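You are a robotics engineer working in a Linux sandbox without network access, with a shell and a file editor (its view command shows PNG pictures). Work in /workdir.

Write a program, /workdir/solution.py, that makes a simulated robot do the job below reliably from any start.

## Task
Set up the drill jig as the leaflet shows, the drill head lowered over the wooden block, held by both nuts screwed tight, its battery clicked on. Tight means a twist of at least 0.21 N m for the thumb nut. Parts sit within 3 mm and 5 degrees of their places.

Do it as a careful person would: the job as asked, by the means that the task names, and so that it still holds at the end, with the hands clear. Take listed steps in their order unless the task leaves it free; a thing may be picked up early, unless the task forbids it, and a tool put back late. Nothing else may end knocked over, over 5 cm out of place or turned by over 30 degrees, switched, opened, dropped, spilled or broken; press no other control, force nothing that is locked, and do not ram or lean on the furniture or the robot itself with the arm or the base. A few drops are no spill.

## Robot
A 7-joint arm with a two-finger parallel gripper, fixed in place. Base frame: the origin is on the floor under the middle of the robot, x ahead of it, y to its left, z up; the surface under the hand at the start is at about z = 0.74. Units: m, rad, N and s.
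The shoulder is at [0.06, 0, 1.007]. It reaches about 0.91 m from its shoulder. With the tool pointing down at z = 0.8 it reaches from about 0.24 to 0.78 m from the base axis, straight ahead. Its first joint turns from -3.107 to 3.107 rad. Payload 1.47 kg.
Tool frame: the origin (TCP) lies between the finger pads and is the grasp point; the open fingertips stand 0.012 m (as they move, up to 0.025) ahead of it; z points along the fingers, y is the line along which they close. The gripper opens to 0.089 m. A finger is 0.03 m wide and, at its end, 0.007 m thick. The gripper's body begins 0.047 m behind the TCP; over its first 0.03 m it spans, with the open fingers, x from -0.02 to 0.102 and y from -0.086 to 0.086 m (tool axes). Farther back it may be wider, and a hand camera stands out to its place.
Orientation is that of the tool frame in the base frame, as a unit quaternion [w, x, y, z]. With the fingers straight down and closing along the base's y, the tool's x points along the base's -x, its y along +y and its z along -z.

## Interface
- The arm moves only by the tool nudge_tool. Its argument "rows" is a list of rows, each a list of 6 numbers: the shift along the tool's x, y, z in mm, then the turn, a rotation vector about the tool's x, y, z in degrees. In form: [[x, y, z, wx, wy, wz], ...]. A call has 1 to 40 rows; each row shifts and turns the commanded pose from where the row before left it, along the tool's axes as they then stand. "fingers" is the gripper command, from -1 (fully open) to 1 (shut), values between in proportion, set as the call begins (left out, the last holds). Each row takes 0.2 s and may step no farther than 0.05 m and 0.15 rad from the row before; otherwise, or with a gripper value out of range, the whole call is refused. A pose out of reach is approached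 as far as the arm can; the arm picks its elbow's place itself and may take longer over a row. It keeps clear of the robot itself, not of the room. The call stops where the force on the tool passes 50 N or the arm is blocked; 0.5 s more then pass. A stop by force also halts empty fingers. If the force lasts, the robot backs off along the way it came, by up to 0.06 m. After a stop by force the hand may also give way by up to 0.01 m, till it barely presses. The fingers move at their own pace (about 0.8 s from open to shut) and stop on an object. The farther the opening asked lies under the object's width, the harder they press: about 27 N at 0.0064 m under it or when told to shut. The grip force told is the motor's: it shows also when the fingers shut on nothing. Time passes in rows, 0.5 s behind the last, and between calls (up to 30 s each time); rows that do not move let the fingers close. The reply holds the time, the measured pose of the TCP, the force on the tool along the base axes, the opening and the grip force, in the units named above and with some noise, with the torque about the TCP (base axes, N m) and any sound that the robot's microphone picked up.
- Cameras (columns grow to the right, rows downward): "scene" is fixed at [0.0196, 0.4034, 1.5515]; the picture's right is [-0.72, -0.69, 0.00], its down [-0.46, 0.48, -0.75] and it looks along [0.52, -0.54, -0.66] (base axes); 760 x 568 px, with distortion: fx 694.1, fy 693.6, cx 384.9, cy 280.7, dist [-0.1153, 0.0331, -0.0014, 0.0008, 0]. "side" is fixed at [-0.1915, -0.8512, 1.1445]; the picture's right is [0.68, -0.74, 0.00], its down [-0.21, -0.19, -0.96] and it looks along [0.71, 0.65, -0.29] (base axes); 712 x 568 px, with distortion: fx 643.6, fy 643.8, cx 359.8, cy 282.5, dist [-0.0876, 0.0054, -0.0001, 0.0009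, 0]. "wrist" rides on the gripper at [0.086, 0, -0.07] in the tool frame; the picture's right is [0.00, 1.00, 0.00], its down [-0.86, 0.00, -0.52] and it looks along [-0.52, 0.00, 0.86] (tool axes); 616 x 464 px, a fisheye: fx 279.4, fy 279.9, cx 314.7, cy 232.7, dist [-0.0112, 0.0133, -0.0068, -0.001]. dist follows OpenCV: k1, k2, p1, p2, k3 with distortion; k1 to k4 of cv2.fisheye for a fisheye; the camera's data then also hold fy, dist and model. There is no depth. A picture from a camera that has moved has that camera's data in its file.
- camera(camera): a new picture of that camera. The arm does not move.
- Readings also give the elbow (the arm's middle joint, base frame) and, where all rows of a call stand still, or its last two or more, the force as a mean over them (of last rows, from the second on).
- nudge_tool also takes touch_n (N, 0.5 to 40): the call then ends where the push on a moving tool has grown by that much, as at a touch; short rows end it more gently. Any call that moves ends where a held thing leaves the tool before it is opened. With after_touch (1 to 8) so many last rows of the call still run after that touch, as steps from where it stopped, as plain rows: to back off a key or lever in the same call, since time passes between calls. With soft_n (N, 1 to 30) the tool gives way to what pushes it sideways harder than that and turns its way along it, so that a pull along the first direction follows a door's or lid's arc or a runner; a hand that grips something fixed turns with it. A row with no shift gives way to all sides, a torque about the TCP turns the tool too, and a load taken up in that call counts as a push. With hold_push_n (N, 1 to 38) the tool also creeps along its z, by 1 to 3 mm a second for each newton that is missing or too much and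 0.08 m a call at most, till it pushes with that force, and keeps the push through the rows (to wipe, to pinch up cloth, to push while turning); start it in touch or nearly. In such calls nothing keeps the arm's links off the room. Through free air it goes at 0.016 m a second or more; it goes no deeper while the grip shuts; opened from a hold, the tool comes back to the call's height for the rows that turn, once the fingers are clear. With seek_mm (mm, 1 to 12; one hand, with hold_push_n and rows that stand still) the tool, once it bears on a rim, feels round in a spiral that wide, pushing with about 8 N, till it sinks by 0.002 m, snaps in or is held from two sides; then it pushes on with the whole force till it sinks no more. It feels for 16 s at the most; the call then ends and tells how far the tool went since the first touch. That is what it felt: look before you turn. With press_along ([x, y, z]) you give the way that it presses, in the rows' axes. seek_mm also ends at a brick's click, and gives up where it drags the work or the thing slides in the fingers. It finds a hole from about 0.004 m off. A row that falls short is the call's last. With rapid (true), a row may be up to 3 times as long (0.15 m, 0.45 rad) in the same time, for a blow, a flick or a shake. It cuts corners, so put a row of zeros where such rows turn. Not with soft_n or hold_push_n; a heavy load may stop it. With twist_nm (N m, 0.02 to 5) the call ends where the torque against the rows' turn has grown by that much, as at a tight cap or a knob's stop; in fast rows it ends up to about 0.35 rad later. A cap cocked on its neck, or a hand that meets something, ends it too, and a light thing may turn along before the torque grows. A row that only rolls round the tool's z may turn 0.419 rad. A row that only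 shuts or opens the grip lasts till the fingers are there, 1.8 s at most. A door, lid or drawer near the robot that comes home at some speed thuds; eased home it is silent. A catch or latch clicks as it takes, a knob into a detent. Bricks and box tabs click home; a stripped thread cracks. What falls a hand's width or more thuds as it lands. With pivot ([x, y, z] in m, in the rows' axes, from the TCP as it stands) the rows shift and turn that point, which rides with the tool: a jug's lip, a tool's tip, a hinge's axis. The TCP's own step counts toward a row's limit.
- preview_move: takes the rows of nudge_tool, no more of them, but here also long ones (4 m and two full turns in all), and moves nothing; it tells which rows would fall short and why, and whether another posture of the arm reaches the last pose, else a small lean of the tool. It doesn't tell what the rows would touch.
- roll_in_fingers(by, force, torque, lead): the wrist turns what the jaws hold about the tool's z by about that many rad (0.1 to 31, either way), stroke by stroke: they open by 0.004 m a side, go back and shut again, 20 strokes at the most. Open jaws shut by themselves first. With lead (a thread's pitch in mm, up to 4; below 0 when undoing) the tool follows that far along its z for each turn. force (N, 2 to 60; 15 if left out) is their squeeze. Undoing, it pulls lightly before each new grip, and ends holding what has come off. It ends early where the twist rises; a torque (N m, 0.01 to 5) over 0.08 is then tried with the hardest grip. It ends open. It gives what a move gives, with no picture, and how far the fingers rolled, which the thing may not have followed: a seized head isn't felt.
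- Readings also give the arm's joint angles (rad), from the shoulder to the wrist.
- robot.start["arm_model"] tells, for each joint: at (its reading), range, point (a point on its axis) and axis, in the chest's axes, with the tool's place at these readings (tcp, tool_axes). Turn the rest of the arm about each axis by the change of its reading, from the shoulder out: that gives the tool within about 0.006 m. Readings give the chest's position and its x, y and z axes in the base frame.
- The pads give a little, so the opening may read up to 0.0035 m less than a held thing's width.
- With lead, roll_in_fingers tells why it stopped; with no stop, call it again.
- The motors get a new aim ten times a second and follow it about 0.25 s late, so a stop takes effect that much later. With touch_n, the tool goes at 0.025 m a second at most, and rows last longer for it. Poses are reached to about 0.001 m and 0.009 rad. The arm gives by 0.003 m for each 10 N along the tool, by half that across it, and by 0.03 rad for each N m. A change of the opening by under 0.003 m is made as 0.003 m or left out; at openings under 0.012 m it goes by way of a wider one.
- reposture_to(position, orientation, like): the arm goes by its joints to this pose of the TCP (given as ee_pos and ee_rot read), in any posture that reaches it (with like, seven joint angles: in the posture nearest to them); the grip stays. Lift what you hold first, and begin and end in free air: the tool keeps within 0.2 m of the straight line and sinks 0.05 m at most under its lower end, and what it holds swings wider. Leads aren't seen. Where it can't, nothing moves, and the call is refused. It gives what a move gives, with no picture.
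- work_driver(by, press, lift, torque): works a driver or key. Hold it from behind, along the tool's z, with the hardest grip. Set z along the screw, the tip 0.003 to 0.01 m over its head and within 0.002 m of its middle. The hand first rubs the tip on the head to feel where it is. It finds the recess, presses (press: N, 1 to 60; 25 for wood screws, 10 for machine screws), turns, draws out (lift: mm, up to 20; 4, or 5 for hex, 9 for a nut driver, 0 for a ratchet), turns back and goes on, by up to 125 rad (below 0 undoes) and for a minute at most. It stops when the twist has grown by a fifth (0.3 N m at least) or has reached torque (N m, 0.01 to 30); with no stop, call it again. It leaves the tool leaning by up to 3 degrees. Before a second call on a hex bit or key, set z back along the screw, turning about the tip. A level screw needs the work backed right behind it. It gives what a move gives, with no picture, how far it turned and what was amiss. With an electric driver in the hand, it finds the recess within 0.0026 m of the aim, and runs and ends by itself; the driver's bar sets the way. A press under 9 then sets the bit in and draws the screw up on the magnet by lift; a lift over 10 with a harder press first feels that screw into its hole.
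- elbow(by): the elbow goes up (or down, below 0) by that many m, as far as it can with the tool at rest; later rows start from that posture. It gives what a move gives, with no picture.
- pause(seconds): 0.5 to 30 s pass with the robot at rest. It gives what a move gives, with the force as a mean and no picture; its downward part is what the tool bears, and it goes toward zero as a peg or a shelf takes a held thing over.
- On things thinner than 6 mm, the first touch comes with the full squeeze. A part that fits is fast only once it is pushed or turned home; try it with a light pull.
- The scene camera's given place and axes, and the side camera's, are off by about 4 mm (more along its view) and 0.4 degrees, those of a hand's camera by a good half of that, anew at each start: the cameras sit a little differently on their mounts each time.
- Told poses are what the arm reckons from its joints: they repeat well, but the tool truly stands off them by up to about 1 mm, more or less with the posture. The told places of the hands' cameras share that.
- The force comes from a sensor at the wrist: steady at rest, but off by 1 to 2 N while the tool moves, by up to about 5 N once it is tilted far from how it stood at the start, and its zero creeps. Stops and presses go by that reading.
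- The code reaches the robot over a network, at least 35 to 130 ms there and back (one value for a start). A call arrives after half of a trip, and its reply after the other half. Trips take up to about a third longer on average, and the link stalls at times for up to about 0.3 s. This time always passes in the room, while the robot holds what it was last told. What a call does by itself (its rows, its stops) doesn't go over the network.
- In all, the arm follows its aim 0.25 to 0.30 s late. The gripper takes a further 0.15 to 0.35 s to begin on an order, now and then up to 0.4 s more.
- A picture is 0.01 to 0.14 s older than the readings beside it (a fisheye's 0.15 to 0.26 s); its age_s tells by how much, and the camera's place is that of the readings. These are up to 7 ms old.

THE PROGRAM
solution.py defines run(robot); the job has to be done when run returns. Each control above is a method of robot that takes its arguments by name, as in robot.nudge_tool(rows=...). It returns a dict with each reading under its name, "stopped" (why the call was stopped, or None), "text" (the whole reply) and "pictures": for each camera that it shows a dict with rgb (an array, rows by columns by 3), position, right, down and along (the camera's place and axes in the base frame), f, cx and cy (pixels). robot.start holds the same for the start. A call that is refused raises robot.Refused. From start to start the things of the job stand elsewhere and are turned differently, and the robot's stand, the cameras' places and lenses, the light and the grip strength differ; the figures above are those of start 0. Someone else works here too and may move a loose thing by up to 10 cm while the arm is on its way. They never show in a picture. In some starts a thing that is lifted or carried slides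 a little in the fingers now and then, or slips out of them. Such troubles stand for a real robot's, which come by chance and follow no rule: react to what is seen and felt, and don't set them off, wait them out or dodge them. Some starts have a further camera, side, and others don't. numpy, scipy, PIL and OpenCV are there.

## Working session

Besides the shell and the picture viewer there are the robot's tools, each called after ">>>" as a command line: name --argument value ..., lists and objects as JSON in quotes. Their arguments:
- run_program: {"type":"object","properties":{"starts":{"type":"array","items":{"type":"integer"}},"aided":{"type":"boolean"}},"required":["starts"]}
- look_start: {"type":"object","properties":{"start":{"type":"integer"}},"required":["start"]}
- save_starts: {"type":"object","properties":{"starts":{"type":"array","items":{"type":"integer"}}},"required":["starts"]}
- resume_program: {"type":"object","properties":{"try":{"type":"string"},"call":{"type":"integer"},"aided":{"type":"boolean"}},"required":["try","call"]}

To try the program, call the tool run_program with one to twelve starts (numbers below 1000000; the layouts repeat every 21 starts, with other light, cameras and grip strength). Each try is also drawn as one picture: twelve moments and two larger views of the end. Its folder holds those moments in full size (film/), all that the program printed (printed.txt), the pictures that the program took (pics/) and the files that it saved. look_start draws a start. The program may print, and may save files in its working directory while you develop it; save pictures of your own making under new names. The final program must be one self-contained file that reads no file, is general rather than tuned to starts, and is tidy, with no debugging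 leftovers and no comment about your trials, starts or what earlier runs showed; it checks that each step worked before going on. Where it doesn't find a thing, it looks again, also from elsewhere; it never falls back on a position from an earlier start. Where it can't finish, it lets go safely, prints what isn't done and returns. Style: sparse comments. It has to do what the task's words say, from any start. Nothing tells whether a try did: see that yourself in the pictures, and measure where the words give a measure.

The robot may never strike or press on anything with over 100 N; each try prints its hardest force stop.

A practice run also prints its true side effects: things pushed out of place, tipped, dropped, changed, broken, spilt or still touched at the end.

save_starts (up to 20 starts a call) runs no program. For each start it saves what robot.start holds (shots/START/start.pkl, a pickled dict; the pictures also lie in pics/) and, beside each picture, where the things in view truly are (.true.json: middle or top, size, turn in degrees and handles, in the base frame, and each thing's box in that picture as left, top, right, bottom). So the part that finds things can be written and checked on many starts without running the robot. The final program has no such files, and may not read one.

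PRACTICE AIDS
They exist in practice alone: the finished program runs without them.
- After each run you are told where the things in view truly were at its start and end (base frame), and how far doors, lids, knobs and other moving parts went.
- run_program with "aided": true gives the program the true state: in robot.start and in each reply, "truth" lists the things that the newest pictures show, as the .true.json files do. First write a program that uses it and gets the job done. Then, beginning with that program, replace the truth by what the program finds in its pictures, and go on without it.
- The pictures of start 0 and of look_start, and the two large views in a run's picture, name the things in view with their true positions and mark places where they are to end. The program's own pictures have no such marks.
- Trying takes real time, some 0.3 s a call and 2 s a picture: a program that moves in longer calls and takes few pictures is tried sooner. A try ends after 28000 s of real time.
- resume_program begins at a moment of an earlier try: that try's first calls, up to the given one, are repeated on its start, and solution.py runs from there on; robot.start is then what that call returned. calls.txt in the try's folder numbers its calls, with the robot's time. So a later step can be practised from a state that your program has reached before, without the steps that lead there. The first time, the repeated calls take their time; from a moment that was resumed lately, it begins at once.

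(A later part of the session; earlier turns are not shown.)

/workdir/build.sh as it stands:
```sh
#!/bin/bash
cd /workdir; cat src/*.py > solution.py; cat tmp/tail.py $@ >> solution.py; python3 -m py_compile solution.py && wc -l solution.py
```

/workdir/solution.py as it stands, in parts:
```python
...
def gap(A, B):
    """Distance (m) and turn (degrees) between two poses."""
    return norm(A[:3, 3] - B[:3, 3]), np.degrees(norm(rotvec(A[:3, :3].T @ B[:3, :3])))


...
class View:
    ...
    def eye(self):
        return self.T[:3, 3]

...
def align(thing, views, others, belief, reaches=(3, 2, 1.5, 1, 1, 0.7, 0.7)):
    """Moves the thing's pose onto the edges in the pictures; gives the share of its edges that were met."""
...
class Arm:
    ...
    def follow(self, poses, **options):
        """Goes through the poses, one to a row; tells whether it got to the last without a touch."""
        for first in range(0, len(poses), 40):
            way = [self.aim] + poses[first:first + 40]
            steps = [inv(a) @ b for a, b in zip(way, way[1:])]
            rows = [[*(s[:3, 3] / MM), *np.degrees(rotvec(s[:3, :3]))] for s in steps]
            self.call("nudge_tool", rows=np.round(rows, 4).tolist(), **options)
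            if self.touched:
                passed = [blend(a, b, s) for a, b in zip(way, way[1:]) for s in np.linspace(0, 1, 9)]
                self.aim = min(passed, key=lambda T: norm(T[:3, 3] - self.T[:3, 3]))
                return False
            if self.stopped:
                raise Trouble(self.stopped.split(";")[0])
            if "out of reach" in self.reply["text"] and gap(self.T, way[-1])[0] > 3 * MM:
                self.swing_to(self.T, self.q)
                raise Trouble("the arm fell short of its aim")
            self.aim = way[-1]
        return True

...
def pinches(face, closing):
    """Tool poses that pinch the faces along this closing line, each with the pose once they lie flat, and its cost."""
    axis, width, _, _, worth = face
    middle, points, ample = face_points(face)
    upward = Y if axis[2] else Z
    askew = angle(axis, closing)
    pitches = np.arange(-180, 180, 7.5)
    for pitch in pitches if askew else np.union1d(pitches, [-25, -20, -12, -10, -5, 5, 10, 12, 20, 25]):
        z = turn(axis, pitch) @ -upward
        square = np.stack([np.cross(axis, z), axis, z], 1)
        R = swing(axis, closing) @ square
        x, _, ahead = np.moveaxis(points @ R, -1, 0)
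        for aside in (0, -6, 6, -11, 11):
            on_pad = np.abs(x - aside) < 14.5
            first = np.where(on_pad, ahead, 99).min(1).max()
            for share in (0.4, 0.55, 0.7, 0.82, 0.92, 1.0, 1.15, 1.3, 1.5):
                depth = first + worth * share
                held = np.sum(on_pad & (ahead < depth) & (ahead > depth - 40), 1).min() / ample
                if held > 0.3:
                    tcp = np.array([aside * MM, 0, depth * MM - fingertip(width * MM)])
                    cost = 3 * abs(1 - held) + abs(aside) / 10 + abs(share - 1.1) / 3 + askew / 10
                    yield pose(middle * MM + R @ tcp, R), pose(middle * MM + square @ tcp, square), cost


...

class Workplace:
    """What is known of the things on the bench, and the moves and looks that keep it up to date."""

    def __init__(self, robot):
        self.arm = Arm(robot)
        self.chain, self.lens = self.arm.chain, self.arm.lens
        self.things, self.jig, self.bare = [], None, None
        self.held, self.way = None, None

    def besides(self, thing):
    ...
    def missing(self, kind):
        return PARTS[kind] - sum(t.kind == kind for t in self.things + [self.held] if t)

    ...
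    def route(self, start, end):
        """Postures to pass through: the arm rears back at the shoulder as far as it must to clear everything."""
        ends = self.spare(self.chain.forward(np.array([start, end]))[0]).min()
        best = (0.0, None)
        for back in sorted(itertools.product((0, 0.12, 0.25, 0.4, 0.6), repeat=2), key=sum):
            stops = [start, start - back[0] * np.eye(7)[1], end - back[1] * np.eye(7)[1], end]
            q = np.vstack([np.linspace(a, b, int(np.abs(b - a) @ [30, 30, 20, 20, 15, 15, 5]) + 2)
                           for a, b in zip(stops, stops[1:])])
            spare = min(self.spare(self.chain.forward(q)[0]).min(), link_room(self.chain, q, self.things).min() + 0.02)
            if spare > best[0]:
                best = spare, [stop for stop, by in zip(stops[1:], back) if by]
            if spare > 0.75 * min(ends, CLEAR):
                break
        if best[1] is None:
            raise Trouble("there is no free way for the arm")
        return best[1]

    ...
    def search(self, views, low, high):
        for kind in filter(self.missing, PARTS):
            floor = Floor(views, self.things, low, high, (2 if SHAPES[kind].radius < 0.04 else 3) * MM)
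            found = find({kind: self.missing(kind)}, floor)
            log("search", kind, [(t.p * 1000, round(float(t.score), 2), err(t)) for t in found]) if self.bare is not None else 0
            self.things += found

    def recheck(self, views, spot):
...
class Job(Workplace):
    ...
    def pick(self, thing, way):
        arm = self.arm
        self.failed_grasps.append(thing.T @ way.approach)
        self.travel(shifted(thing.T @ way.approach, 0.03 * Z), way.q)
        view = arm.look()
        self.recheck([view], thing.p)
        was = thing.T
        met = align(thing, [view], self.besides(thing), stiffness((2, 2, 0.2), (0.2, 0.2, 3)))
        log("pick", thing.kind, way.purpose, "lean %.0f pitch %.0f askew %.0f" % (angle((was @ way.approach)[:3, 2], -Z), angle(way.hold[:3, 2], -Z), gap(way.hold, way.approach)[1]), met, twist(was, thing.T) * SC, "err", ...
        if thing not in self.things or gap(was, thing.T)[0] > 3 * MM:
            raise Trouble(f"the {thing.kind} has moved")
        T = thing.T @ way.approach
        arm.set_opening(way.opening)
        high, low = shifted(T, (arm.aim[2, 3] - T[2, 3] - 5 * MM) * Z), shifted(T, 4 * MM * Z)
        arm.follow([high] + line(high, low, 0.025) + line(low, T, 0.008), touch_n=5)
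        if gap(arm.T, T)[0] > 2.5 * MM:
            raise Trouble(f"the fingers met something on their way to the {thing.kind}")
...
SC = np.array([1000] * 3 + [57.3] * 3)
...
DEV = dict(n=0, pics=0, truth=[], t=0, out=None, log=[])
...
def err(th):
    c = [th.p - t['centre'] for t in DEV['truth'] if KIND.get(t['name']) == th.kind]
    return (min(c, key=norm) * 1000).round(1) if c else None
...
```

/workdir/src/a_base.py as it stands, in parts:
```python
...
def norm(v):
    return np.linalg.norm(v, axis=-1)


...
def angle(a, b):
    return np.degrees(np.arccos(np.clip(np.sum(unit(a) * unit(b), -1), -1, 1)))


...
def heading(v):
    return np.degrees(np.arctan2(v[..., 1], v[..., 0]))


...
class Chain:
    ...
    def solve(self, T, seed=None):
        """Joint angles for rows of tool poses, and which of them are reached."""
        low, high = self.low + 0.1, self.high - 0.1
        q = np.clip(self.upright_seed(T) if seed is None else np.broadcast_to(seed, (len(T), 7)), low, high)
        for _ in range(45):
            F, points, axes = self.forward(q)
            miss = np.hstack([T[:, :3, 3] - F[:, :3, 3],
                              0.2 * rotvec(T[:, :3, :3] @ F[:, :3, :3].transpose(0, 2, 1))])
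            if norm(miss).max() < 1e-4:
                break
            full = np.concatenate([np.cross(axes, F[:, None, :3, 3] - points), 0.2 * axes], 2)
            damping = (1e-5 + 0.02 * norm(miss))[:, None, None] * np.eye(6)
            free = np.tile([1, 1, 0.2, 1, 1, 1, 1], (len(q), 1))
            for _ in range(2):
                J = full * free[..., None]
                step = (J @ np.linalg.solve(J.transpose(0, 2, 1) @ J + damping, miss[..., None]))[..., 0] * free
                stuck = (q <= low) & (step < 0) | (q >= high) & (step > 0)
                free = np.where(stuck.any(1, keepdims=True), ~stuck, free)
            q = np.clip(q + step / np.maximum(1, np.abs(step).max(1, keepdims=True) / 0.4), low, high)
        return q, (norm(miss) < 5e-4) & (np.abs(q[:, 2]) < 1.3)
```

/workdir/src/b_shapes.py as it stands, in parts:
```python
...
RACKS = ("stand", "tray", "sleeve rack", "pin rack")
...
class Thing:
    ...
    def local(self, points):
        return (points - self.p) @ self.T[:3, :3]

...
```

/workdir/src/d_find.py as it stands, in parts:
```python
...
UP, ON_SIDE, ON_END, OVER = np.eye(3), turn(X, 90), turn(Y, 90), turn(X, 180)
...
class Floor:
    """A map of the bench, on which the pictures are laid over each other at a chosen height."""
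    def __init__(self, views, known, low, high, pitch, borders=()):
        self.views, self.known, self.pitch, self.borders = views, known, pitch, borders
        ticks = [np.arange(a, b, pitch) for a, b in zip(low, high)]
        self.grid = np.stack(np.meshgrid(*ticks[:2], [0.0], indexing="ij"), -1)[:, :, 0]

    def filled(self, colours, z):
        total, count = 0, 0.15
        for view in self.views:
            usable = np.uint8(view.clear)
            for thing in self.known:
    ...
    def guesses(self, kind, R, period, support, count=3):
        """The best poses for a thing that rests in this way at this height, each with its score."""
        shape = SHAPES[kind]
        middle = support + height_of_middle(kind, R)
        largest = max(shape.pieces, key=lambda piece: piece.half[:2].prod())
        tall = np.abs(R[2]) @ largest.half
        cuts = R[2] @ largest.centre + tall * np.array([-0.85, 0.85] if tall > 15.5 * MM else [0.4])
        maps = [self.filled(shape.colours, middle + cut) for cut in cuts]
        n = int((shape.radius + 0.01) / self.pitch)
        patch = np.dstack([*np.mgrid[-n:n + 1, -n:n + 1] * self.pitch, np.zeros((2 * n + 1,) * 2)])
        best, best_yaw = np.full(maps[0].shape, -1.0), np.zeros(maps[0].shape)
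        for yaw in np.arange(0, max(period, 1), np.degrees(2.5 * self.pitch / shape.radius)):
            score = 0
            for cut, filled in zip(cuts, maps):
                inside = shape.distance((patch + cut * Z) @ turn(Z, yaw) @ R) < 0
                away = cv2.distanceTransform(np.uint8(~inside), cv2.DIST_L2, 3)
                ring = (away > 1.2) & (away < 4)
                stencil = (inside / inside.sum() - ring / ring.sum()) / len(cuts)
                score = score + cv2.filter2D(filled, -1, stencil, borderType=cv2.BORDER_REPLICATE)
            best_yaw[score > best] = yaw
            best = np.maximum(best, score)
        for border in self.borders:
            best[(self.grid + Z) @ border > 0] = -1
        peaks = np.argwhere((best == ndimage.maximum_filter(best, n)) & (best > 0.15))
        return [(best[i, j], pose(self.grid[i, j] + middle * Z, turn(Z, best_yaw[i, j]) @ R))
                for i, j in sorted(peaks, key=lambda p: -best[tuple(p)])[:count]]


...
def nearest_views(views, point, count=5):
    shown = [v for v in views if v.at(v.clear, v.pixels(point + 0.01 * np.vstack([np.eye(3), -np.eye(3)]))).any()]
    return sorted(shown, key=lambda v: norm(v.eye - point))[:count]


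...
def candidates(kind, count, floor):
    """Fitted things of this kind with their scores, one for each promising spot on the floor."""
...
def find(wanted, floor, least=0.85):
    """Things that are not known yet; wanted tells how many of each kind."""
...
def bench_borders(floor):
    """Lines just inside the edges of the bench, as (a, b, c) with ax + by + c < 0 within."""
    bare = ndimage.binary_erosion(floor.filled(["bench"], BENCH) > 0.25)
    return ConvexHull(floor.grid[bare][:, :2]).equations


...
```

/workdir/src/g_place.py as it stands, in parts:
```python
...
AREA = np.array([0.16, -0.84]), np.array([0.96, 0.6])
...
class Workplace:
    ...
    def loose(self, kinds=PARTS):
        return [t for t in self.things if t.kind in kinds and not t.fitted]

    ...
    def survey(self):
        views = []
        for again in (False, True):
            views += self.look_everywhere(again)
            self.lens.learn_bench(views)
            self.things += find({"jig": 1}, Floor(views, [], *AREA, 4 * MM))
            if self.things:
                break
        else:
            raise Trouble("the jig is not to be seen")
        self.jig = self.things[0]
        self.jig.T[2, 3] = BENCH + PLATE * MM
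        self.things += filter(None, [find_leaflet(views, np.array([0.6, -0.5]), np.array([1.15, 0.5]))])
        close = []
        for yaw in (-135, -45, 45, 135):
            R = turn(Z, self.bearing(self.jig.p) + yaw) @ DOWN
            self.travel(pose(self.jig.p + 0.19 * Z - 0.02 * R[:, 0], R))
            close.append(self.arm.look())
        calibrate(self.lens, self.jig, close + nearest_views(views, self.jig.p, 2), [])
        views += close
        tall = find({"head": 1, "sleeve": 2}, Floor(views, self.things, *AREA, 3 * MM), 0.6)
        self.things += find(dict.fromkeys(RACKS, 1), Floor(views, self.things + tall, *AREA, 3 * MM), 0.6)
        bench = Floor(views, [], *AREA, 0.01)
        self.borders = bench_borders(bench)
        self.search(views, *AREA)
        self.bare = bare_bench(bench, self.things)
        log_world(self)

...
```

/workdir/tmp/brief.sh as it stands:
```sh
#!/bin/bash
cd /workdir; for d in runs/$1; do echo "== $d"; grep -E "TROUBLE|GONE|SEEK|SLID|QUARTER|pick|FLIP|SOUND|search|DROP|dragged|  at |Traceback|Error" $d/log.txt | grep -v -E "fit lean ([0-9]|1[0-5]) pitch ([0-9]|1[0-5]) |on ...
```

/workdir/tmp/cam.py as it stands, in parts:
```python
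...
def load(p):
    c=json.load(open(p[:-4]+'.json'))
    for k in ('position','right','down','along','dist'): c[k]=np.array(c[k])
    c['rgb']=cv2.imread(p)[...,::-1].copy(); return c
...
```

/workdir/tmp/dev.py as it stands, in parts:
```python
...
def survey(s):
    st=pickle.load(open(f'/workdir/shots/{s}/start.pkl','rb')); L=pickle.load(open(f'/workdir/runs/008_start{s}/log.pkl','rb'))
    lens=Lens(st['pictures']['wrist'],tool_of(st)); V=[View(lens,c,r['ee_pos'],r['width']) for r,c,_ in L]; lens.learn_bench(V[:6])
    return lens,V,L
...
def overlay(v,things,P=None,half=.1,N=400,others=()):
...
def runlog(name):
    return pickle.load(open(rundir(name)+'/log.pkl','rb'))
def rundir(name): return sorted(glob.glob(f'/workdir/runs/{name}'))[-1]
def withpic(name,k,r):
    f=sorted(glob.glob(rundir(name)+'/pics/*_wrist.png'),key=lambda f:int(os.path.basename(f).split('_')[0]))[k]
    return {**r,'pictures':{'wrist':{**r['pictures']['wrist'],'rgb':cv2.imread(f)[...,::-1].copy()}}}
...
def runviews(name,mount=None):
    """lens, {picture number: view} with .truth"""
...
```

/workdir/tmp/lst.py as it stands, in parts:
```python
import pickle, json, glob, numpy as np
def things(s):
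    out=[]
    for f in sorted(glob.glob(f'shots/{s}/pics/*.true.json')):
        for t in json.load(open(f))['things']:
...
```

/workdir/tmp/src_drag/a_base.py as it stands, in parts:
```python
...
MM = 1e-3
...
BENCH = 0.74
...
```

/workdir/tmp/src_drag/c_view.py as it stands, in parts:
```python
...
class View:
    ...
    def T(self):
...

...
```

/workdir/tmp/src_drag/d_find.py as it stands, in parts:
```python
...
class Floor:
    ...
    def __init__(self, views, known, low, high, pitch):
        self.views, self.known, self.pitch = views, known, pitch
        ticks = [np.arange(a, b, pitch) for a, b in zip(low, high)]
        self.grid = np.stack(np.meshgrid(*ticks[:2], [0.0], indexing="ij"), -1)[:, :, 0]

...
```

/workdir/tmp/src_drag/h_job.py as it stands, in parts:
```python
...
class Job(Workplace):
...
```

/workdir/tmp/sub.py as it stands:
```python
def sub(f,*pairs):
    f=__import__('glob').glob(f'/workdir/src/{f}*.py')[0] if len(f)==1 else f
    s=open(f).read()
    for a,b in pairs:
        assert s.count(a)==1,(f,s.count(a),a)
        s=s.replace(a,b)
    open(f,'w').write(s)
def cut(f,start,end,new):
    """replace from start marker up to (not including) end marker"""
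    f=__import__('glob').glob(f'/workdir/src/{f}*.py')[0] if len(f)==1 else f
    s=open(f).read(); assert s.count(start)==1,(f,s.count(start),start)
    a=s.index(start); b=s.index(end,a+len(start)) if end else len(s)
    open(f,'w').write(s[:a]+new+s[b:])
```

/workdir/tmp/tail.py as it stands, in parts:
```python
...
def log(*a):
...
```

```bash
cd /workdir; export OMP_NUM_THREADS=1 OPENBLAS_NUM_THREADS=1; cat > tmp/srch.py <<'E'
exec(open('/workdir/tmp/dev.py').read())
name='028_start16'
lens,V=runviews(name)
S=pickle.load(open(rundir(name)+'/snaps.pkl','rb'))
print([(s[0],s[1]) for s in S])
s=[s for s in S if s[0]<=720][-1]
W=[Thing(k,T) for k,T,f in s[2] if k!='washer' or f]
print([(k,T[:3,3].round(3),f) for k,T,f in s[2] if k=='washer'])
B=bench_borders(Floor([V[i] for i in range(1,11)],[],*AREA,.01))
for ids in (range(128,134),range(156,162)):
    t0=time.time()
    F=Floor([V[i] for i in ids],W,*AREA,2*MM,B)
    print([(round(sc,2),t.p*1000,t.T[2,2].round(2)) for sc,t in candidates('washer',1,F)],time.time()-t0)
E
python3 tmp/srch.py
```

```text
[(30, 10), (55, 14), (165, 34), (304, 61), (411, 81), (552, 106), (598, 117), (614, 120)]
[('washer', array([ 0.52, -0.47,  0.75]), False)]
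[(np.float64(1.65), array([ 518.71, -469.5 ,  751.17]), np.float64(1.0))] 5.260088205337524
[(np.float64(1.16), array([856.25, 137.98, 755.32]), np.float64(-0.32)), (np.float64(1.15), array([ 481.13, -551.3 ,  751.72]), np.float64(0.0)), (np.float64(0.59), array([924.6 , 441.24, 761.48]), np.float64(0.85)), (np.float64(0.75), array([735.3 , 443.79, 759.72]), np.float64(0.85))] 7.799564838409424
```

```bash
cd /workdir; export OMP_NUM_THREADS=1 OPENBLAS_NUM_THREADS=1; cat >> tmp/srch.py <<'E'
C=candidates('washer',1,F); lf=[t for t in W if t.kind=='leaflet']
print(lf[0].local(C[0][1].p)*1000)
cv2.imwrite('/workdir/tmp/o.png',np.vstack([np.hstack([overlay(v,[c[1]]+lf,c[1].p,.06,250) for v in nearest_views(F.views,c[1].p,4)]) for c in C[:2]])[...,::-1])
E
python3 tmp/srch.py | tail -1
```

```text
[-210.79   22.31  -11.19]
```

View /workdir/tmp/o.png

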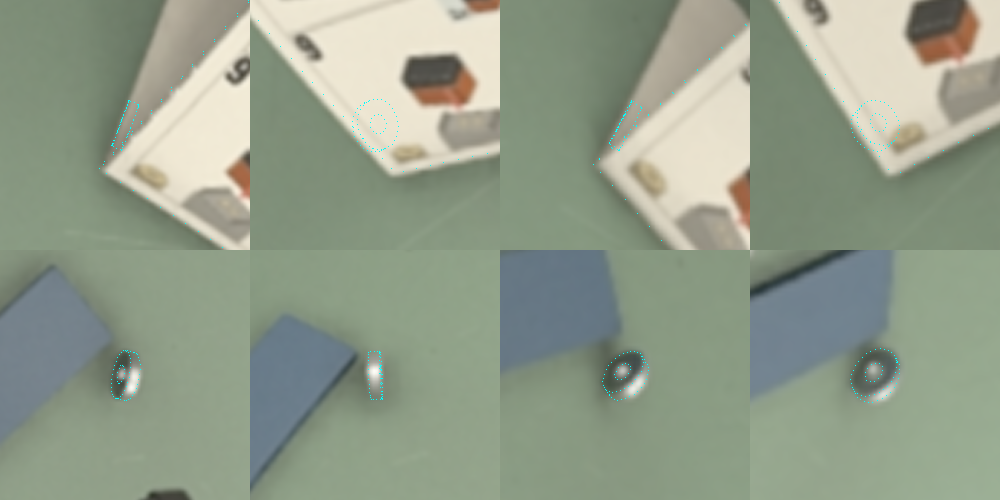

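```bash
cd /workdir; export OMP_NUM_THREADS=1 OPENBLAS_NUM_THREADS=1; cat > tmp/e1.py <<'E'
exec(open('/workdir/tmp/sub.py').read())
sub('d',("""        self.views, self.known, self.pitch, self.borders = views, known, pitch, borders
""","""        self.views, self.known, self.pitch = views, known, pitch
"""),
("""        for border in self.borders:
            best[(self.grid + Z) @ border > 0] = -1
""",""),
("""indexing="ij"), -1)[:, :, 0]
""","""indexing="ij"), -1)[:, :, 0]
        self.open = ((self.grid + Z) @ np.reshape(borders, (-1, 3)).T < 0).all(-1)
        for leaflet in (thing for thing in known if thing.kind == "leaflet"):
            aside, _, before = np.moveaxis(leaflet.local(self.grid + BENCH * Z), -1, 0)
            self.open &= (before > 0) | (np.abs(aside) > leaflet.shape.high[0] + 0.02)
"""),
("& (best > 0.15))","& (best > 0.15) & self.open)"))
E
python3 tmp/e1.py; sed -i '$d' tmp/srch.py; python3 tmp/srch.py | tail -3; cat tmp/m1.txt; cat tmp/replay.py
```

```text
[(np.float64(1.65), array([ 518.71, -469.5 ,  751.17]), np.float64(1.0))] 5.540227651596069
[(np.float64(1.15), array([ 481.13, -551.3 ,  751.72]), np.float64(0.0)), (np.float64(0.59), array([924.6 , 441.24, 761.48]), np.float64(0.85)), (np.float64(0.5), array([618.8 , 177.22, 764.86]), np.float64(0.3)), (np.float64(0.73), array([843.37, 438.6 , 763.02]), np.float64(0.84))] 5.8970301151275635
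[ 501.15 -142.56  274.79]
pin 3 [-21.  17.   7.] [-1.    0.08  0.  ] drag1 [3. 8.] push8 [ 30. -32.] fetch53 58s
pin 7 [38. 79. -9.] [-0.99 -0.16  0.  ] drag9 [-54. 118.] fit53 16s
washer 21 [84. 21.  2.] [0. 0. 1.] None 52s
washer 27 [ 59. -37.   2.] [0. 0. 1.] drag33 [  84. -132.] fit0 31s
import sys,os,pickle,dev
src=open(sys.argv[1]).read()
for name in sys.argv[2:]:
    ns={'__name__':'s'}; exec(compile(src,'s','exec'),ns); D=ns['DEV']; D['replay']=1; D['out']=open(os.devnull,'w')
    st,L=dev.runlog(name); it=iter(L); H=[]
    class R:
        start=dev.withpic(name,0,st)
        class Refused(Exception): pass
        def __getattr__(s,n):
            def f(**k):
                m,_,r=next(it); assert m==n,(m,n,D['n'])
                if isinstance(r,str): raise R.Refused(r)
                return dev.withpic(name,D['pics']+1,r) if n=='camera' else r
            return f
    f0=ns['fit_in_hand']
    def f1(t,v,o): H.append((D['pics'],t.kind,t.T,[(x.kind,x.T) for x in o])); return f0(t,v,o)
    ns['fit_in_hand']=f1; ns['run'](R()); pickle.dump(H,open(dev.rundir(name)+'/held.pkl','wb')); print(name,len(H))
```

```bash
cd /workdir; export OMP_NUM_THREADS=1 OPENBLAS_NUM_THREADS=1; cat > tmp/resurvey.py <<'E'
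from dev import *
import dev
dev.log=dev.log_world=lambda *a:None
for name in sys.argv[1:]:
    name=os.path.basename(name)
    st,L=runlog(name); it=iter(L); N=[0]
    class R:
        start=withpic(name,0,st)
        class Refused(Exception): pass
        def __getattr__(s,n):
            def f(**k):
                m,_,r=next(it); assert m==n,(m,n)
                if isinstance(r,str): raise R.Refused(r)
                if n=='camera': N[0]+=1; return withpic(name,N[0],r)
                return r
            return f
    t0=time.time(); j=Job(R())
    try: j.survey()
    except AssertionError as e: print(name,'diverged',e); continue
    old=pickle.load(open(rundir(name)+'/snaps.pkl','rb'))[0][2]
    out=[]
    for k,T,f in old:
        c=[t for t in j.things if t.kind==k]
        t=min(c,key=lambda t:norm(t.p-T[:3,3])) if c else None
        if not t or norm(t.p-T[:3,3])>.001 or angle(t.T[:3,2],T[:3,2])>5: out.append((k,T[:3,3]*1000,T[2,2].round(2),t and (t.p*1000,t.T[2,2].round(2))))
    print(name,len(old),len(j.things),out,'%.0fs'%(time.time()-t0),flush=True)
E
timeout 560 python3 tmp/resurvey.py runs/024_start10[0-9] 2>&1 | tail -20; cat tmp/m1.txt
```

```text
024_start100 17 17 [] 82s
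024_start101 18 18 [] 74s
024_start102 18 18 [] 68s
024_start103 18 18 [] 67s
024_start104 18 18 [] 72s
024_start105 18 18 [] 75s
024_start106 17 17 [] 69s
pin 3 [-21.  17.   7.] [-1.    0.08  0.  ] drag1 [3. 8.] push8 [ 30. -32.] fetch53 58s
pin 7 [38. 79. -9.] [-0.99 -0.16  0.  ] drag9 [-54. 118.] fit53 16s
washer 21 [84. 21.  2.] [0. 0. 1.] None 52s
washer 27 [ 59. -37.   2.] [0. 0. 1.] drag33 [  84. -132.] fit0 31s
washer 37 [ 61. -36.   2.] [0. 0. 1.] drag49 [  84. -126.] fit0 36s
washer 38 [ -4. -50.   2.] [0. 0. 1.] push51 [ 15. -45.] drag33 [  40. -140.] fit0 57s
```

```bash
cd /workdir; export OMP_NUM_THREADS=1 OPENBLAS_NUM_THREADS=1; for s in 100 106; do sed -n 2p runs/024_start$s/log.txt | cut -c1-700; done; tail -8 tmp/ksim.py; (timeout 3000 python3 tmp/ksim.py 0 1 2 3 4 5 6 7 8 9 10 11 12 13 14 15 16 17 18 19 20 > tmp/k1.txt 2>&1 &) ; cat tmp/mkresume.py; python3 tmp/mkresume.py 024_start103 287 nut && ./build.sh tmp/x_resume.py; tmp/brief.sh 024_start103 30 | cut -c1-1500
```

```text
30/10/51s jig 534,-200,755 1.48 | leaflet 818,-71,743 0.00 | stand 609,-455,739 1.62 | tray 519,-460,739 1.41 | pin rack 605,15,739 1.70 | sleeve 615,120,797 1.59 | sleeve 615,179,797 1.57 | block 338,15,748 1.63 | board 719,-138,745 1.62 | battery 329,-304,756 1.46 | head 609,-455,826 1.41 | nut 309,-378,747 1.65 | nut 361,-488,747 1.58 | pin 402,-78,763 1.65 | pin 747,132,764 1.62 | washer 518,-469,749 1.60 | washer 530,-388,755 1.38
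30/10/52s jig 534,-300,756 1.36 | leaflet 787,-168,744 0.00 | stand 609,-554,740 1.46 | tray 519,-559,741 1.30 | pin rack 604,-84,739 1.49 | sleeve 614,79,797 1.36 | sleeve 614,20,797 1.34 | block 416,65,749 1.59 | board 410,-191,744 1.56 | battery 730,-559,757 1.07 | head 610,-555,827 1.26 | nut 412,-481,748 1.51 | nut 438,-635,747 1.51 | pin 654,-286,763 1.53 | pin 612,-285,763 1.50 | washer 531,-482,756 1.18 | washer 516,-548,753 1.06
            OUT[-7:]=['FAIL']; t=j.held or j.loose([seat.kind])[0]
            if j.held: j.things.append(t); j.held=None
            t.T=j.jig.T@seat.T; t.fitted=True; seat.thing=t; j.arm.swing_to(tool_of(st),np.array(st['joint angles']))
        if time.time()-t0>12: OUT.append('(%.0fs)'%(time.time()-t0))
    print(s,*[o for o in OUT if not o.endswith(':-') and o[3:]!=':10/10/0'],flush=True)
if __name__=='__main__':
    for s in map(int,sys.argv[1:]): dry(s,best_world(s),os.environ.get('ONLY'))
    if IMS: cam.sheet(IMS,4,'/workdir/tmp/k%s.png'%sys.argv[1])
"""mkresume RUN SNAPCALL: writes tmp/x_resume.py, which restores the job's state of that snapshot"""
from dev import *
name,call=sys.argv[1],int(sys.argv[2])
lens,V=runviews(name); st,L=runlog(name)
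n,p,S,q=[s for s in pickle.load(open(rundir(name)+'/snaps.pkl','rb')) if s[0]==call][0]
W=[Thing(k,T) for k,T,f in pickle.load(open(rundir(name)+'/snaps.pkl','rb'))[0][2]]
bare=bare_bench(Floor([V[j] for j in range(1,11)],[],*AREA,.01),W)
st={k:v for k,v in st.items() if k!='truth'}; st['pictures']={'wrist':st['pictures']['wrist']}
import base64,zlib
blob=base64.b64encode(zlib.compress(pickle.dumps((st,lens.size,lens.mount,lens.bench,bare,S))))
open('/workdir/tmp/x_resume.py','w').write('''
import base64, zlib
ST, SIZE, MOUNT, BENCHTONE, BARE, SNAP = pickle.loads(zlib.decompress(base64.b64decode(%r)))
class ResumeJob(Job):
    def __init__(self, robot):
        ST['pictures']['wrist']['rgb'] = np.zeros(SIZE + (3,), np.uint8); robot.start = ST
        super().__init__(robot); self.arm.rest(); self.arm.aim = self.arm.T; self.arm.opening = -1
        self.arm.swing_to(self.arm.T, self.arm.q)
    def survey(self):
        self.lens.mount, self.lens.bench, self.bare = MOUNT, BENCHTONE, BARE
        for k, T, f in SNAP: self.things.append(Thing(k, T)); self.things[-1].fitted = f
        self.jig = self.things[0]; log_world(self)
        for seat in self.seats:
            seat.thing = next((t for t in self.things if t.fitted and t.kind == seat.kind and norm(t.p - (self.jig.T @ seat.T)[:3, 3]) < .01), None)
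    def fit(self, seat):
        if not seat.thing:
            if seat.kind in STOP_AT: raise Trouble('enough')
            super().fit(seat)
STOP_AT = %r
Job = ResumeJob
'''%(blob,sys.argv[3:]))
1984 solution.py
== runs/024_start103
120/28 block fit l16p15 |129/29 SLID block prior err None err None|156/34 SLID sleeve prior err None err None|266/53 SOUND heard thud|266/53 TROUBLE the held thing left the tool|280/56 search washer [(([ 606 , -322, 749]), 0.85, None)]|287/58 TROUBLE there is no way to take hold of the washer|294/60 TROUBLE there is no way to take hold of the washer|301/62 TROUBLE there is no way to take hold of the washer|309/64 TROUBLE there is no way to take hold of the washer|316/66 TROUBLE there is no way to take hold of the washer|323/68 TROUBLE there is no way to take hold of the washer|329/70 TROUBLE there is no way to take hold of the washer|338/73 washer fetch l15p105 |342/73 TROUBLE the fingers missed the washer|351/75 GONE washer [ 606 -325 751] None|351/75 search washer [(([ 605, -317, 749 ]), 1.19, None)]|
```

```bash
cd /workdir; export OMP_NUM_THREADS=1 OPENBLAS_NUM_THREADS=1; cat > tmp/rk.py <<'E'
from dev import *
ims=[]
for name in ('024_start100','024_start106'):
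    lens,V=runviews(name); views=[V[i] for i in range(1,11)]
    W=[Thing(k,T) for k,T,f in pickle.load(open(rundir(name)+'/snaps.pkl','rb'))[0][2]]
    known=W[:2]
    tall=find({"head": 1, "sleeve": 2}, Floor(views, known, *AREA, 3 * MM), 0.6)
    print([(t.kind,t.p*1000) for t in tall])
    F=Floor(views,known+tall,*AREA,3*MM)
    print([(round(s,2),T[:3,3]*1000,round(heading(T[:3,0]))) for s,T in F.guesses('sleeve rack',UP,180,BENCH,6)])
    C=candidates('sleeve rack',2,F)
    print([(round(s,2),t.p*1000,round(heading(t.T[:3,0]))) for s,t in C])
E
python3 tmp/rk.py
```

```text
[('head', array([ 609.81, -455.67,  826.37])), ('sleeve', array([615.03, 120.01, 797.42])), ('sleeve', array([615.15, 179.89, 797.48]))]
[(np.float64(0.77), array([607.,  21., 740.]), 86), (np.float64(0.76), array([ 610., -411.,  740.]), 93), (np.float64(0.71), array([ 520., -414.,  740.]), 93), (np.float64(0.69), array([ 610., -501.,  740.]), 93), (np.float64(0.67), array([616., 150., 740.]), 93), (np.float64(0.66), array([ 520., -504.,  740.]), 93)]
[(np.float64(1.15), array([608.33,  25.11, 731.61]), 90), (np.float64(1.27), array([ 607.62, -410.39,  739.98]), 90), (np.float64(1.28), array([ 520.24, -415.49,  739.46]), 90)]
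[('head', array([ 610.16, -555.35,  827.09])), ('sleeve', array([614.84,  79.85, 797.42])), ('sleeve', array([614.66,  20.42, 796.99]))]
[(np.float64(0.76), array([ 610., -510.,  740.]), 93), (np.float64(0.74), array([607., -78., 740.]), 86), (np.float64(0.73), array([ 520., -615.,  740.]), 93), (np.float64(0.66), array([ 610., -600.,  740.]), 93), (np.float64(0.61), array([ 520., -558.,  740.]), 93), (np.float64(0.54), array([613.,  51., 740.]), 93)]
[(np.float64(1.21), array([ 607.6 , -509.42,  741.77]), 90), (np.float64(0.93), array([606.39, -74.73, 743.44]), 90), (np.float64(1.07), array([ 520.53, -611.83,  739.06]), 90), (np.float64(1.14), array([ 607.63, -597.67,  741.78]), 90), (np.float64(0.99), array([ 520.46, -555.89,  739.15]), 90)]
```

>>> resume_program --try "024_start103" --call 287 --aided true

```text
start 103: the program ran to its end; ended at 589 s after 52 calls; force stops 0; side effects: none; picture: runs/033_start103/film.png
truly, at the start (base frame, m): waste board middle [0.687, -0.273, 0.746], turned -31.0 degrees; wooden block middle [0.514, 0.243, 0.749], turned -99.0 degrees; stop pin middle [0.66, 0.005, 0.764], turned -78.0 degrees; depth sleeve middle [0.615, 0.18, 0.797], turned -90.0 degrees; thick washer middle [0.52, -0.385, 0.758], turned -90.0 degrees; stop pin middle [0.465, 0.018, 0.764], turned -106.0 degrees; depth sleeve middle [0.615, 0.12, 0.797], turned -90.0 degrees; thick washer middle [0.513, -0.453, 0.75], turned -83.0 degrees; small drill head middle [0.61, -0.455, 0.827], turned -90.0 degrees; thumb nut middle [0.413, -0.506, 0.748], turned 18.0 degrees; thumb nut middle [0.466, -0.561, 0.748], turned -19.0 degrees; battery pack middle [0.434, -0.338, 0.757], turned 28.0 degrees
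truly, at the end (base frame, m): waste board middle [0.535, -0.2, 0.762], turned 90.0 degrees; wooden block middle [0.536, -0.2, 0.777], turned 90.0 degrees; stop pin middle [0.502, -0.235, 0.768], turned -106.0 degrees; depth sleeve middle [0.535, -0.278, 0.805], turned -138.0 degrees; thick washer middle [0.535, -0.122, 0.875], turned -96.0 degrees; stop pin middle [0.502, -0.165, 0.768], turned -74.0 degrees; depth sleeve middle [0.535, -0.122, 0.805], turned -123.0 degrees; thick washer middle [0.535, -0.278, 0.875], turned 166.0 degrees; small drill head middle [0.535, -0.201, 0.862], turned -90.0 degrees; thumb nut middle [0.413, -0.506, 0.748], turned 18.0 degrees; thumb nut middle [0.466, -0.561, 0.748], turned -19.0 degrees; battery pack middle [0.434, -0.338, 0.757], turned 28.0 degrees
Stopped: enough.
Not done: nut, nut, battery.
```

```bash
cd /workdir; export OMP_NUM_THREADS=1 OPENBLAS_NUM_THREADS=1; sed -n 3,30p runs/033_start103/log.txt | cut -c1-170; cat > tmp/e1.py <<'E'
exec(open('/workdir/tmp/sub.py').read())
sub('g',("""        self.things += find(dict.fromkeys(RACKS, 1), Floor(views, self.things + tall, *AREA, 3 * MM), 0.6)
""","""        for _ in range(2):
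            racks = {rack: 1 for rack in RACKS if not self.loose([rack])}
            self.things += find(racks, Floor(views, self.things + tall, *AREA, 3 * MM), 0.6)
"""))
E
python3 tmp/e1.py; timeout 500 python3 tmp/resurvey.py runs/024_start10[06789]; cat tmp/k1.txt
```

```text
9/2/501s inspect washer 0.94 [ 0.36 -0.12 -1.69 -0.    0.    0.51] err [-0.9 -0.2 -1.3]
13/3/518s pick washer push lean 5 pitch 86 askew 0 0.37 [-0.03  0.49 -0.   -0.02  0.01  0.42] err [-0.9  0.3  0.4]
16/3/530s   shoved [68.96 71.35 -0.6 ] False
24/5/540s GONE washer [ 672.46 -255.36  751.43] [59.5 60.6  9.4]
24/5/540s search washer [(array([ 612.64, -316.19,  743.95]), 1.54, array([-0.4, -0.2,  1.9]))]
30/7/548s inspect washer 1.38 [-0.53 -0.67 -1.11  0.   -0.   -0.  ] err [-0.9 -0.9  0.8]
33/8/554s pick washer fit lean 0 pitch 0 askew 160 0.58 [ 0.83  0.03  0.02 -0.01  0.02  0.  ] err [-0.1 -0.8  0.9]
36/8/563s   width 22.3 [0.0, 0.0, 0.4] [ 0.02 -0.24  1.2  -0.22 -0.06  0.15]
42/9/572s   held err [-0.  -0.5 -0.2]
45/9/578s   down False [-0.19 -0.54  0.68  0.22 -0.2   0.01] [-0.2, 0.0, -0.1]
49/10/582s   seated 1.48 [-0.36 -0.63 -0.08  0.13  0.07 -0.  ] -true [-0.2 -0.6  0.7] [1.48 1.08 1.04 0.9  0.81 0.65 0.47]
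52/10/589s cpu 18.52
024_start100 17 18 [] 95s
024_start106 17 18 [] 89s
024_start107 18 18 [] 86s
024_start108 18 18 [] 94s
024_start109 18 18 [] 91s
0 pin:0/0/90 pin:0/0/50 boa:8/8/0 blo:15/15/0 sle:0/0/80 sle:0/0/70 hea:30/60/0 was:0/0/130 was:0/0/160 nut:0/0/120 nut:0/0/20
1 pin:0/0/80 pin:0/0/80 boa:8/8/0 blo:15/15/0 sle:0/0/90 sle:0/0/80 hea:38/38/0 was:1/38/80 was:10/38/80 nut:0/0/140 nut:15/15/150 [sp5 l2 [-0.6  1.4 -0.2  0.6  0.3  0.6 -2.9]] batN:34/34/0 (97s)
2 pin:0/0/150 pin:0/0/20 [sp18 l30 [0.3 1.1 0.  0.9 0.  1.  1.5]] boaF:7/0/7 boa:8/8/0 blo:15/15/0 sle:0/0/80 sle:0/0/70 hea:23/23/0 was:0/0/110 was:0/0/130 nut:0/0/110 nut:0/0/70
3 pin:0/0/120 pin:0/0/180 boa:8/8/0 blo:15/15/0 sle:0/0/70 sle:0/0/70 [sp48 l30 [-0.6  1.   0.   1.2  0.   0.9 -0.3]] heaS:8/97/0 [sp44 l30 [-0.9  1.  -0.   1.1 -0.   1.  -0.5]] heaF:0/90/0 hea:45/45/0 JUMP[-0.2  0.1  0.   2.3  1.7  0.2 -1.8][-0.2 -0.1  0.   2.4  1.1  0.2 -1.2] (28s) was:0/0/100 was:0/0/120 nut:0/0/110 nut:0/0/90 bat:23/23/0
4 pin:0/0/180 pin:32/45/90 boa:8/8/0 blo:15/15/0 sle:0/0/70 sle:0/0/60 [sp21 l30 [-0.6  1.2 -0.   0.9 -0.1  0.3  0.2]] heaS:38/90/0 hea:30/60/0 (23s) was:0/0/120 was:11/23/60 nut:0/0/80 nut:0/0/30
5 pin:0/0/50 pin:0/0/10 boa:8/8/0 blo:15/15/0 sle:0/0/90 sle:0/0/80 hea:53/38/0 was:0/0/140 was:15/15/130 nut:0/0/120 nut:30/30/70 bat:15/15/0
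6 pin:0/0/50 pin:0/0/80 boa:8/8/0 blo:15/15/0 sle:0/0/70 sle:0/0/60 [sp9 l30 [-0.4  1.2 -0.   0.7 -0.   1.1 -1.6]] heaF:7/90/7 hea:45/45/0 JUMP[-0.  -0.1 -0.1  2.5  1.9  0.1 -2. ][-0.1 -0.3 -0.1  2.6  0.9  0.1 -1. ] was:0/0/120 was:0/0/110 nut:0/0/80 nut:0/0/130 bat:8/8/0
7 pin:0/0/140 pin:0/0/20 boa:8/8/0 blo:15/15/0 sle:0/0/80 sle:0/0/70 hea:68/23/0 was:1/38/90 was:0/0/110 nut:0/0/170 [sp5 l30 [-1.1  1.6  1.   0.6 -0.1  0.3 -0.8]] nutN:59/59/0 nut:0/0/50 (50s)
8 pin:0/0/40 pin:0/0/100 boa:8/8/0 blo:15/15/0 sle:0/0/70 sle:0/0/70 was:0/0/130 was:0/0/130 nut:0/0/30 nut:0/0/10 bat:23/23/0
9 pin:0/0/60 pin:15/15/160 boa:8/8/0 [sp30 l30 [0.1 1.1 0.  1.  0.  0.9 1.4]] bloF:7/0/7 blo:15/15/0 sle:0/0/80 sle:0/0/70 hea:59/23/0 was:3/30/90 was:8/8/150 nut:0/0/10 [sp8 l30 [-0.9  1.4  0.1  0.6  1.   0.6 -1.4]] batF:53/53/24
10 pin:0/0/110 pin:0/0/100 [sp32 l30 [ 0.1  1.   0.   1.   0.   1.1 -0.7]] boaF:0/0/14 boa:8/8/0 (14s) blo:15/15/0 sle:0/0/70 sle:0/0/60 [sp41 l30 [-0.1  1.   0.   1.1  0.2  0.8 -0.8]] heaF:16/105/0 hea:45/45/0 JUMP[-0.3  0.  -0.1  2.3 -1.8 -0.3  1.6][-0.3  0.  -0.1  2.5 -1.2 -0.3  0.9] JUMP[-0.2  0.  -0.1  2.6 -0.7 -0.3  0.5][ 0.3 -0.2 -0.3  2.6  0.3 -0.  -0.4] was:10/30/110 was:0/0/100 nut:0/0/50 nut:23/23/130 [sp29 l30 [-0.6  1.2 -0.   1.  -0.3  0.3  0.5]] batF:38/38/0
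11 pin:0/0/70 pin:0/0/130 boa:8/8/0 blo:15/15/0 sle:0/0/70 sle:0/0/60 [sp40 l30 [-0.4  1.  -0.   1.1 -0.3  0.9  1.1]] heaF:15/105/0 hea:45/45/0 JUMP[-0.  -0.1 -0.1  2.5  1.9  0.1 -2. ][-0.1 -0.3 -0.1  2.6  0.9  0.1 -1. ] was:0/0/120 was:0/0/150 nut:0/0/110 nut:0/0/120
12 pin:0/0/80 pin:0/0/60 [sp24 l11 [-0.3  1.2  0.   0.9  0.6  0.8 -1.4]] boaF:30/30/14 boa:8/8/0 blo:15/15/0 sle:0/0/70 sle:0/0/70 hea:30/60/0 was:0/0/120 was:0/0/130 nut:0/0/180 nut:0/0/140 bat:23/23/0
13 pin:0/0/160 pin:8/8/50 boa:8/8/0 blo:15/15/0 sle:0/0/90 sle:0/0/80 hea:38/38/0 was:4/38/90 was:8/8/180 nut:0/0/30 nut:30/30/10 bat:23/23/0
14 pin:0/0/120 pin:0/0/160 boa:8/8/0 blo:15/15/0 sle:0/0/80 sle:0/0/70 [sp44 l30 [-0.6  1.   0.   1.1  0.   0.9 -0.1]] heaS:8/90/0 hea:38/53/0 (17s) was:0/0/80 was:1/38/90 nut:0/0/10 [sp7 l30 [-0.8  1.4  0.3  0.6 -0.9  0.6  0.8]] nutN:40/40/0 nut:0/0/40 (65s) bat:8/8/0
15 pin:0/0/30 boa:8/8/0 blo:15/15/0 sle:0/0/70 sle:0/0/70 [sp6 l30 [-0.9  1.4  0.   0.6  1.   1.  -1.8]] heaF:53/38/7 hea:45/45/0 JUMP[-0.2  0.1  0.   2.3  1.7  0.2 -1.8][-0.3 -0.1  0.   2.4  1.1  0.2 -1.2] was:0/0/180 was:1/38/80 nut:19/30/80 nut:8/8/110 bat:15/15/0
16 pin:0/0/70 pin:0/0/110 boa:8/8/0 blo:15/15/0 sle:0/0/80 sle:0/0/70 hea:15/15/0 was:2/38/90 was:0/0/150 nut:0/0/60 nut:0/0/30
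```

```bash
cd /workdir; export OMP_NUM_THREADS=1 OPENBLAS_NUM_THREADS=1; cat > tmp/ref.py <<'E'
from dev import *
import collections
for d in sorted(glob.glob('/workdir/runs/0[123]*_start*/log.pkl')):
    try: st,L=pickle.load(open(d,'rb'))
    except Exception: continue
    q=st['joint angles']; n=0; out=[]
    for i,(nm,k,r) in enumerate(L,1):
        if isinstance(r,str):
            n+=1
            if n<3 or (n<40 and n%12==0): out.append((i,np.round(q,2),np.round(k.get('like',[0]),2),np.round(k.get('position',0),2),r[:90]))
        elif 'joint angles' in r: q=r['joint angles']
    if n:
        print(d.split('/')[-2],n)
        if n>6:
            for o in out: print('   ',*o)
E
python3 tmp/ref.py; tail -4 tmp/k1.txt
```

```text
012_start16 6
014_start25 5
014_start38 1
015_start25 1
016_start30 2
016_start31 3
016_start35 1
017_start11 25
    123 [-0.29 -0.06  0.04  2.86 -0.17 -0.97 -0.04] [-0.46 -0.33  0.01  2.37  0.9   0.88  0.99] [ 0.51 -0.09  1.04] it found no way there; nothing moved
    560 [-0.93 -0.22 -0.04  2.53 -0.01  0.97  0.  ] [-1.49 -1.11  1.2   3.04  1.16  1.15 -0.69] [ 0.23 -0.12  0.8 ] it found no way there; nothing moved
    588 [-1.33 -0.9   0.88  2.92  0.85  1.12  0.15] [-1.53 -1.2   1.24  3.04  1.2   1.23  0.14] [ 0.23 -0.13  0.8 ] it found no way there; nothing moved
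    624 [-1.3  -0.84  0.84  2.91  0.81  1.07 -0.22] [-1.51 -1.14  1.21  3.04  1.17  1.17 -0.36] [ 0.23 -0.13  0.8 ] it found no way there; nothing moved
017_start16 2
017_start19 1
019_start13 7
    223 [ 0.37  0.39 -0.    2.07 -0.7   1.4  -0.54] [ 0.39  0.02 -0.02  2.5  -1.11  0.74  2.36] [0.48 0.06 0.85] it found no way there; nothing moved
    447 [-2.16 -0.01  1.14  2.89 -0.13 -0.3   3.  ] [-1.37  0.32  0.01  2.    0.83  1.4  -2.66] [ 0.32 -0.38  0.9 ] it found no way there; nothing moved
019_start36 2
020_start0 1
021_start51 2
021_start56 2
024_start109 2
028_start11 32
    108 [ 0.24 -0.33  0.09  2.68  0.59 -0.48 -0.19] [-0.6   0.    0.02  2.34  1.09  1.11  0.77] [ 0.5  -0.09  0.93] it found no way there; nothing moved
    346 [-0.57  0.45  0.43  2.19 -0.06 -0.19 -0.35] [-0.38 -0.44  0.    2.52  1.37  0.3   1.55] [ 0.51 -0.18  1.07] it found no way there; nothing moved
    1425 [-1.22 -0.64 -0.05  2.55 -0.02  1.37  0.02] [-1.23 -0.65 -0.03  2.55 -0.01  1.38  0.01] [ 0.14 -0.24  0.98] it found no way there; nothing moved
    1438 [-1.19 -0.65 -0.07  2.55 -0.03  1.38  0.04] [-1.2  -0.65 -0.06  2.55 -0.03  1.38  0.03] [ 0.14 -0.24  0.98] it found no way there; nothing moved
028_start16 1
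13 pin:0/0/160 pin:8/8/50 boa:8/8/0 blo:15/15/0 sle:0/0/90 sle:0/0/80 hea:38/38/0 was:4/38/90 was:8/8/180 nut:0/0/30 nut:30/30/10 bat:23/23/0
14 pin:0/0/120 pin:0/0/160 boa:8/8/0 blo:15/15/0 sle:0/0/80 sle:0/0/70 [sp44 l30 [-0.6  1.   0.   1.1  0.   0.9 -0.1]] heaS:8/90/0 hea:38/53/0 (17s) was:0/0/80 was:1/38/90 nut:0/0/10 [sp7 l30 [-0.8  1.4  0.3  0.6 -0.9  0.6  0.8]] nutN:40/40/0 nut:0/0/40 (65s) bat:8/8/0
15 pin:0/0/30 boa:8/8/0 blo:15/15/0 sle:0/0/70 sle:0/0/70 [sp6 l30 [-0.9  1.4  0.   0.6  1.   1.  -1.8]] heaF:53/38/7 hea:45/45/0 JUMP[-0.2  0.1  0.   2.3  1.7  0.2 -1.8][-0.3 -0.1  0.   2.4  1.1  0.2 -1.2] was:0/0/180 was:1/38/80 nut:19/30/80 nut:8/8/110 bat:15/15/0
16 pin:0/0/70 pin:0/0/110 boa:8/8/0 blo:15/15/0 sle:0/0/80 sle:0/0/70 hea:15/15/0 was:2/38/90 was:0/0/150 nut:0/0/60 nut:0/0/30
```

```bash
cd /workdir; export OMP_NUM_THREADS=1 OPENBLAS_NUM_THREADS=1; cat > tmp/e1.py <<'E'
exec(open('/workdir/tmp/sub.py').read())
sub('g',("""            stops = [start, start - back[0] * np.eye(7)[1], end - back[1] * np.eye(7)[1], end]
""","""            stops = [start, reared(start, back[0]), reared(end, back[1]), end]
"""),
('''class Workplace:
''','''def reared(q, by):
    """The posture with the shoulder tipped back, though not so far that the hand comes near the robot."""
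    return q - np.clip(q[1] + 0.55, 0, by) * np.eye(7)[1]


class Workplace:
'''),
("""            found = find({kind: self.missing(kind)}, floor)
            log("search", kind, [(t.p * 1000, round(float(t.score), 2), err(t)) for t in found]) if self.bare is not None else 0
            self.things += found
""","""            log_count = len(self.things)
            self.things += find({kind: self.missing(kind)}, floor)
            log("search", kind, [(t.p * 1000, round(float(t.score), 2), err(t)) for t in self.things[log_count:]]) if self.bare is not None else 0
"""))
sub('h',("        met = align(thing, [view]","        align(thing, [view]"),("gap(way.hold, way.approach)[1]), met, twist","gap(way.hold, way.approach)[1]), twist"))
sub('e',("""        for first in range(0, len(poses), 40):
            way = [self.aim] + poses[first:first + 40]
""","""        for start in range(0, len(poses), 40):
            way = [self.aim] + poses[start:start + 40]
"""),("            first = np.where(on_pad","            nearest = np.where(on_pad"),("depth = first + worth","depth = nearest + worth"))
E
python3 tmp/e1.py; cat > clean.sh <<'E'
#!/bin/bash
cd /workdir; cat src/*.py | grep -vE '^\s*(log\(|log_world\(|log_held\(|log_count|snapshot\()' > solution.py; python3 -m py_compile solution.py && wc -l solution.py; grep -nE '\b(log|err|SC|snapshot|DEV)\b' solution.py; python3 -m pyflakes solution.py 2>/dev/null
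E
chmod +x clean.sh; mv clean.sh tmp/; tmp/clean.sh; awk 'length>125' solution.py | wc -l;  awk 'length>130' solution.py; cat tmp/brief.sh; tail -4 tmp/k1.txt
```

```text
1898 solution.py
455:        r, g, b = np.log(self.image + 5).transpose(2, 0, 1)
11
        pieces += [(Box((-23 - 5 * k, 33 + 2 * k), 92 - 15 * k, z), here, 10, 3.5), (Box((-17, 23), 102 - 6 * k, z), here, 10, 3.5)]
        options += [(shifted(T, 0.012 * Z) @ pose(R=turn(axis, s * lean)), False) for axis, lean in ((X, 40), (Y, 15)) for s in BOTH]
    return np.maximum(0.6 - slack, 0) * 2 + np.maximum(0.9 - q[:, 3], 0) * 2 + np.abs(q[:, 2]) + np.maximum(0.3 - np.abs(q[:, 5]), 0)
            for closing in [axis] + [turn(a, s * by) @ axis for a in across for s in BOTH for by in (7, 14, 24) if by < 2.5 * worth]:
        costs = self.hardship(ends) + far / 10 + behind / 2 + lean / 4000 + np.abs(height - min(0.35 * tall, 0.009)) - endwise / 40
#!/bin/bash
cd /workdir; for d in runs/$1; do echo "== $d"; grep -E "TROUBLE|GONE|SEEK|SLID|QUARTER|pick|FLIP|SOUND|search|DROP|dragged|  at |Traceback|Error" $d/log.txt | grep -v -E "fit lean ([0-9]|1[0-5]) pitch ([0-9]|1[0-5]) |on purpose|heard snap" | sed -E 's/askew ([0-9]+) .* err.*//; s/array//g; s/^([0-9]+)\/([0-9]+)\/[0-9]+s/\1\/\2/; s/pick //; s/lean /l/; s/ pitch /p/; s/stopped in row [0-9]+: //; s/it sank.*from t/sank/; s/(SEEK|DROP [a-z]+|SLID [a-z]+) +(sank )?\[[^]]*\]/\1 \2/; s/ +/ /g; s/([0-9]{3})\.[0-9]*/\1/g' | cut -c1-100 | head -${2:-45} | tr '\n' '|'; echo; done
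14 pin:0/0/120 pin:0/0/160 boa:8/8/0 blo:15/15/0 sle:0/0/80 sle:0/0/70 [sp44 l30 [-0.6  1.   0.   1.1  0.   0.9 -0.1]] heaS:8/90/0 hea:38/53/0 (17s) was:0/0/80 was:1/38/90 nut:0/0/10 [sp7 l30 [-0.8  1.4  0.3  0.6 -0.9  0.6  0.8]] nutN:40/40/0 nut:0/0/40 (65s) bat:8/8/0
15 pin:0/0/30 boa:8/8/0 blo:15/15/0 sle:0/0/70 sle:0/0/70 [sp6 l30 [-0.9  1.4  0.   0.6  1.   1.  -1.8]] heaF:53/38/7 hea:45/45/0 JUMP[-0.2  0.1  0.   2.3  1.7  0.2 -1.8][-0.3 -0.1  0.   2.4  1.1  0.2 -1.2] was:0/0/180 was:1/38/80 nut:19/30/80 nut:8/8/110 bat:15/15/0
16 pin:0/0/70 pin:0/0/110 boa:8/8/0 blo:15/15/0 sle:0/0/80 sle:0/0/70 hea:15/15/0 was:2/38/90 was:0/0/150 nut:0/0/60 nut:0/0/30
17 pin:0/0/90 pin:0/0/40 boa:8/8/0 blo:15/15/0 sle:0/0/80 sle:0/0/70 [sp25 l30 [-0.6  1.2  0.   1.   0.2  0.5 -0.4]] heaS:30/120/0 [sp22 l30 [-0.4  1.1  0.   0.9  0.   1.1 -1.1]] heaF:0/90/0 hea:45/45/0 (53s) was:0/0/170 was:0/0/140 nut:0/0/60 nut:0/0/140 bat:8/8/0
```

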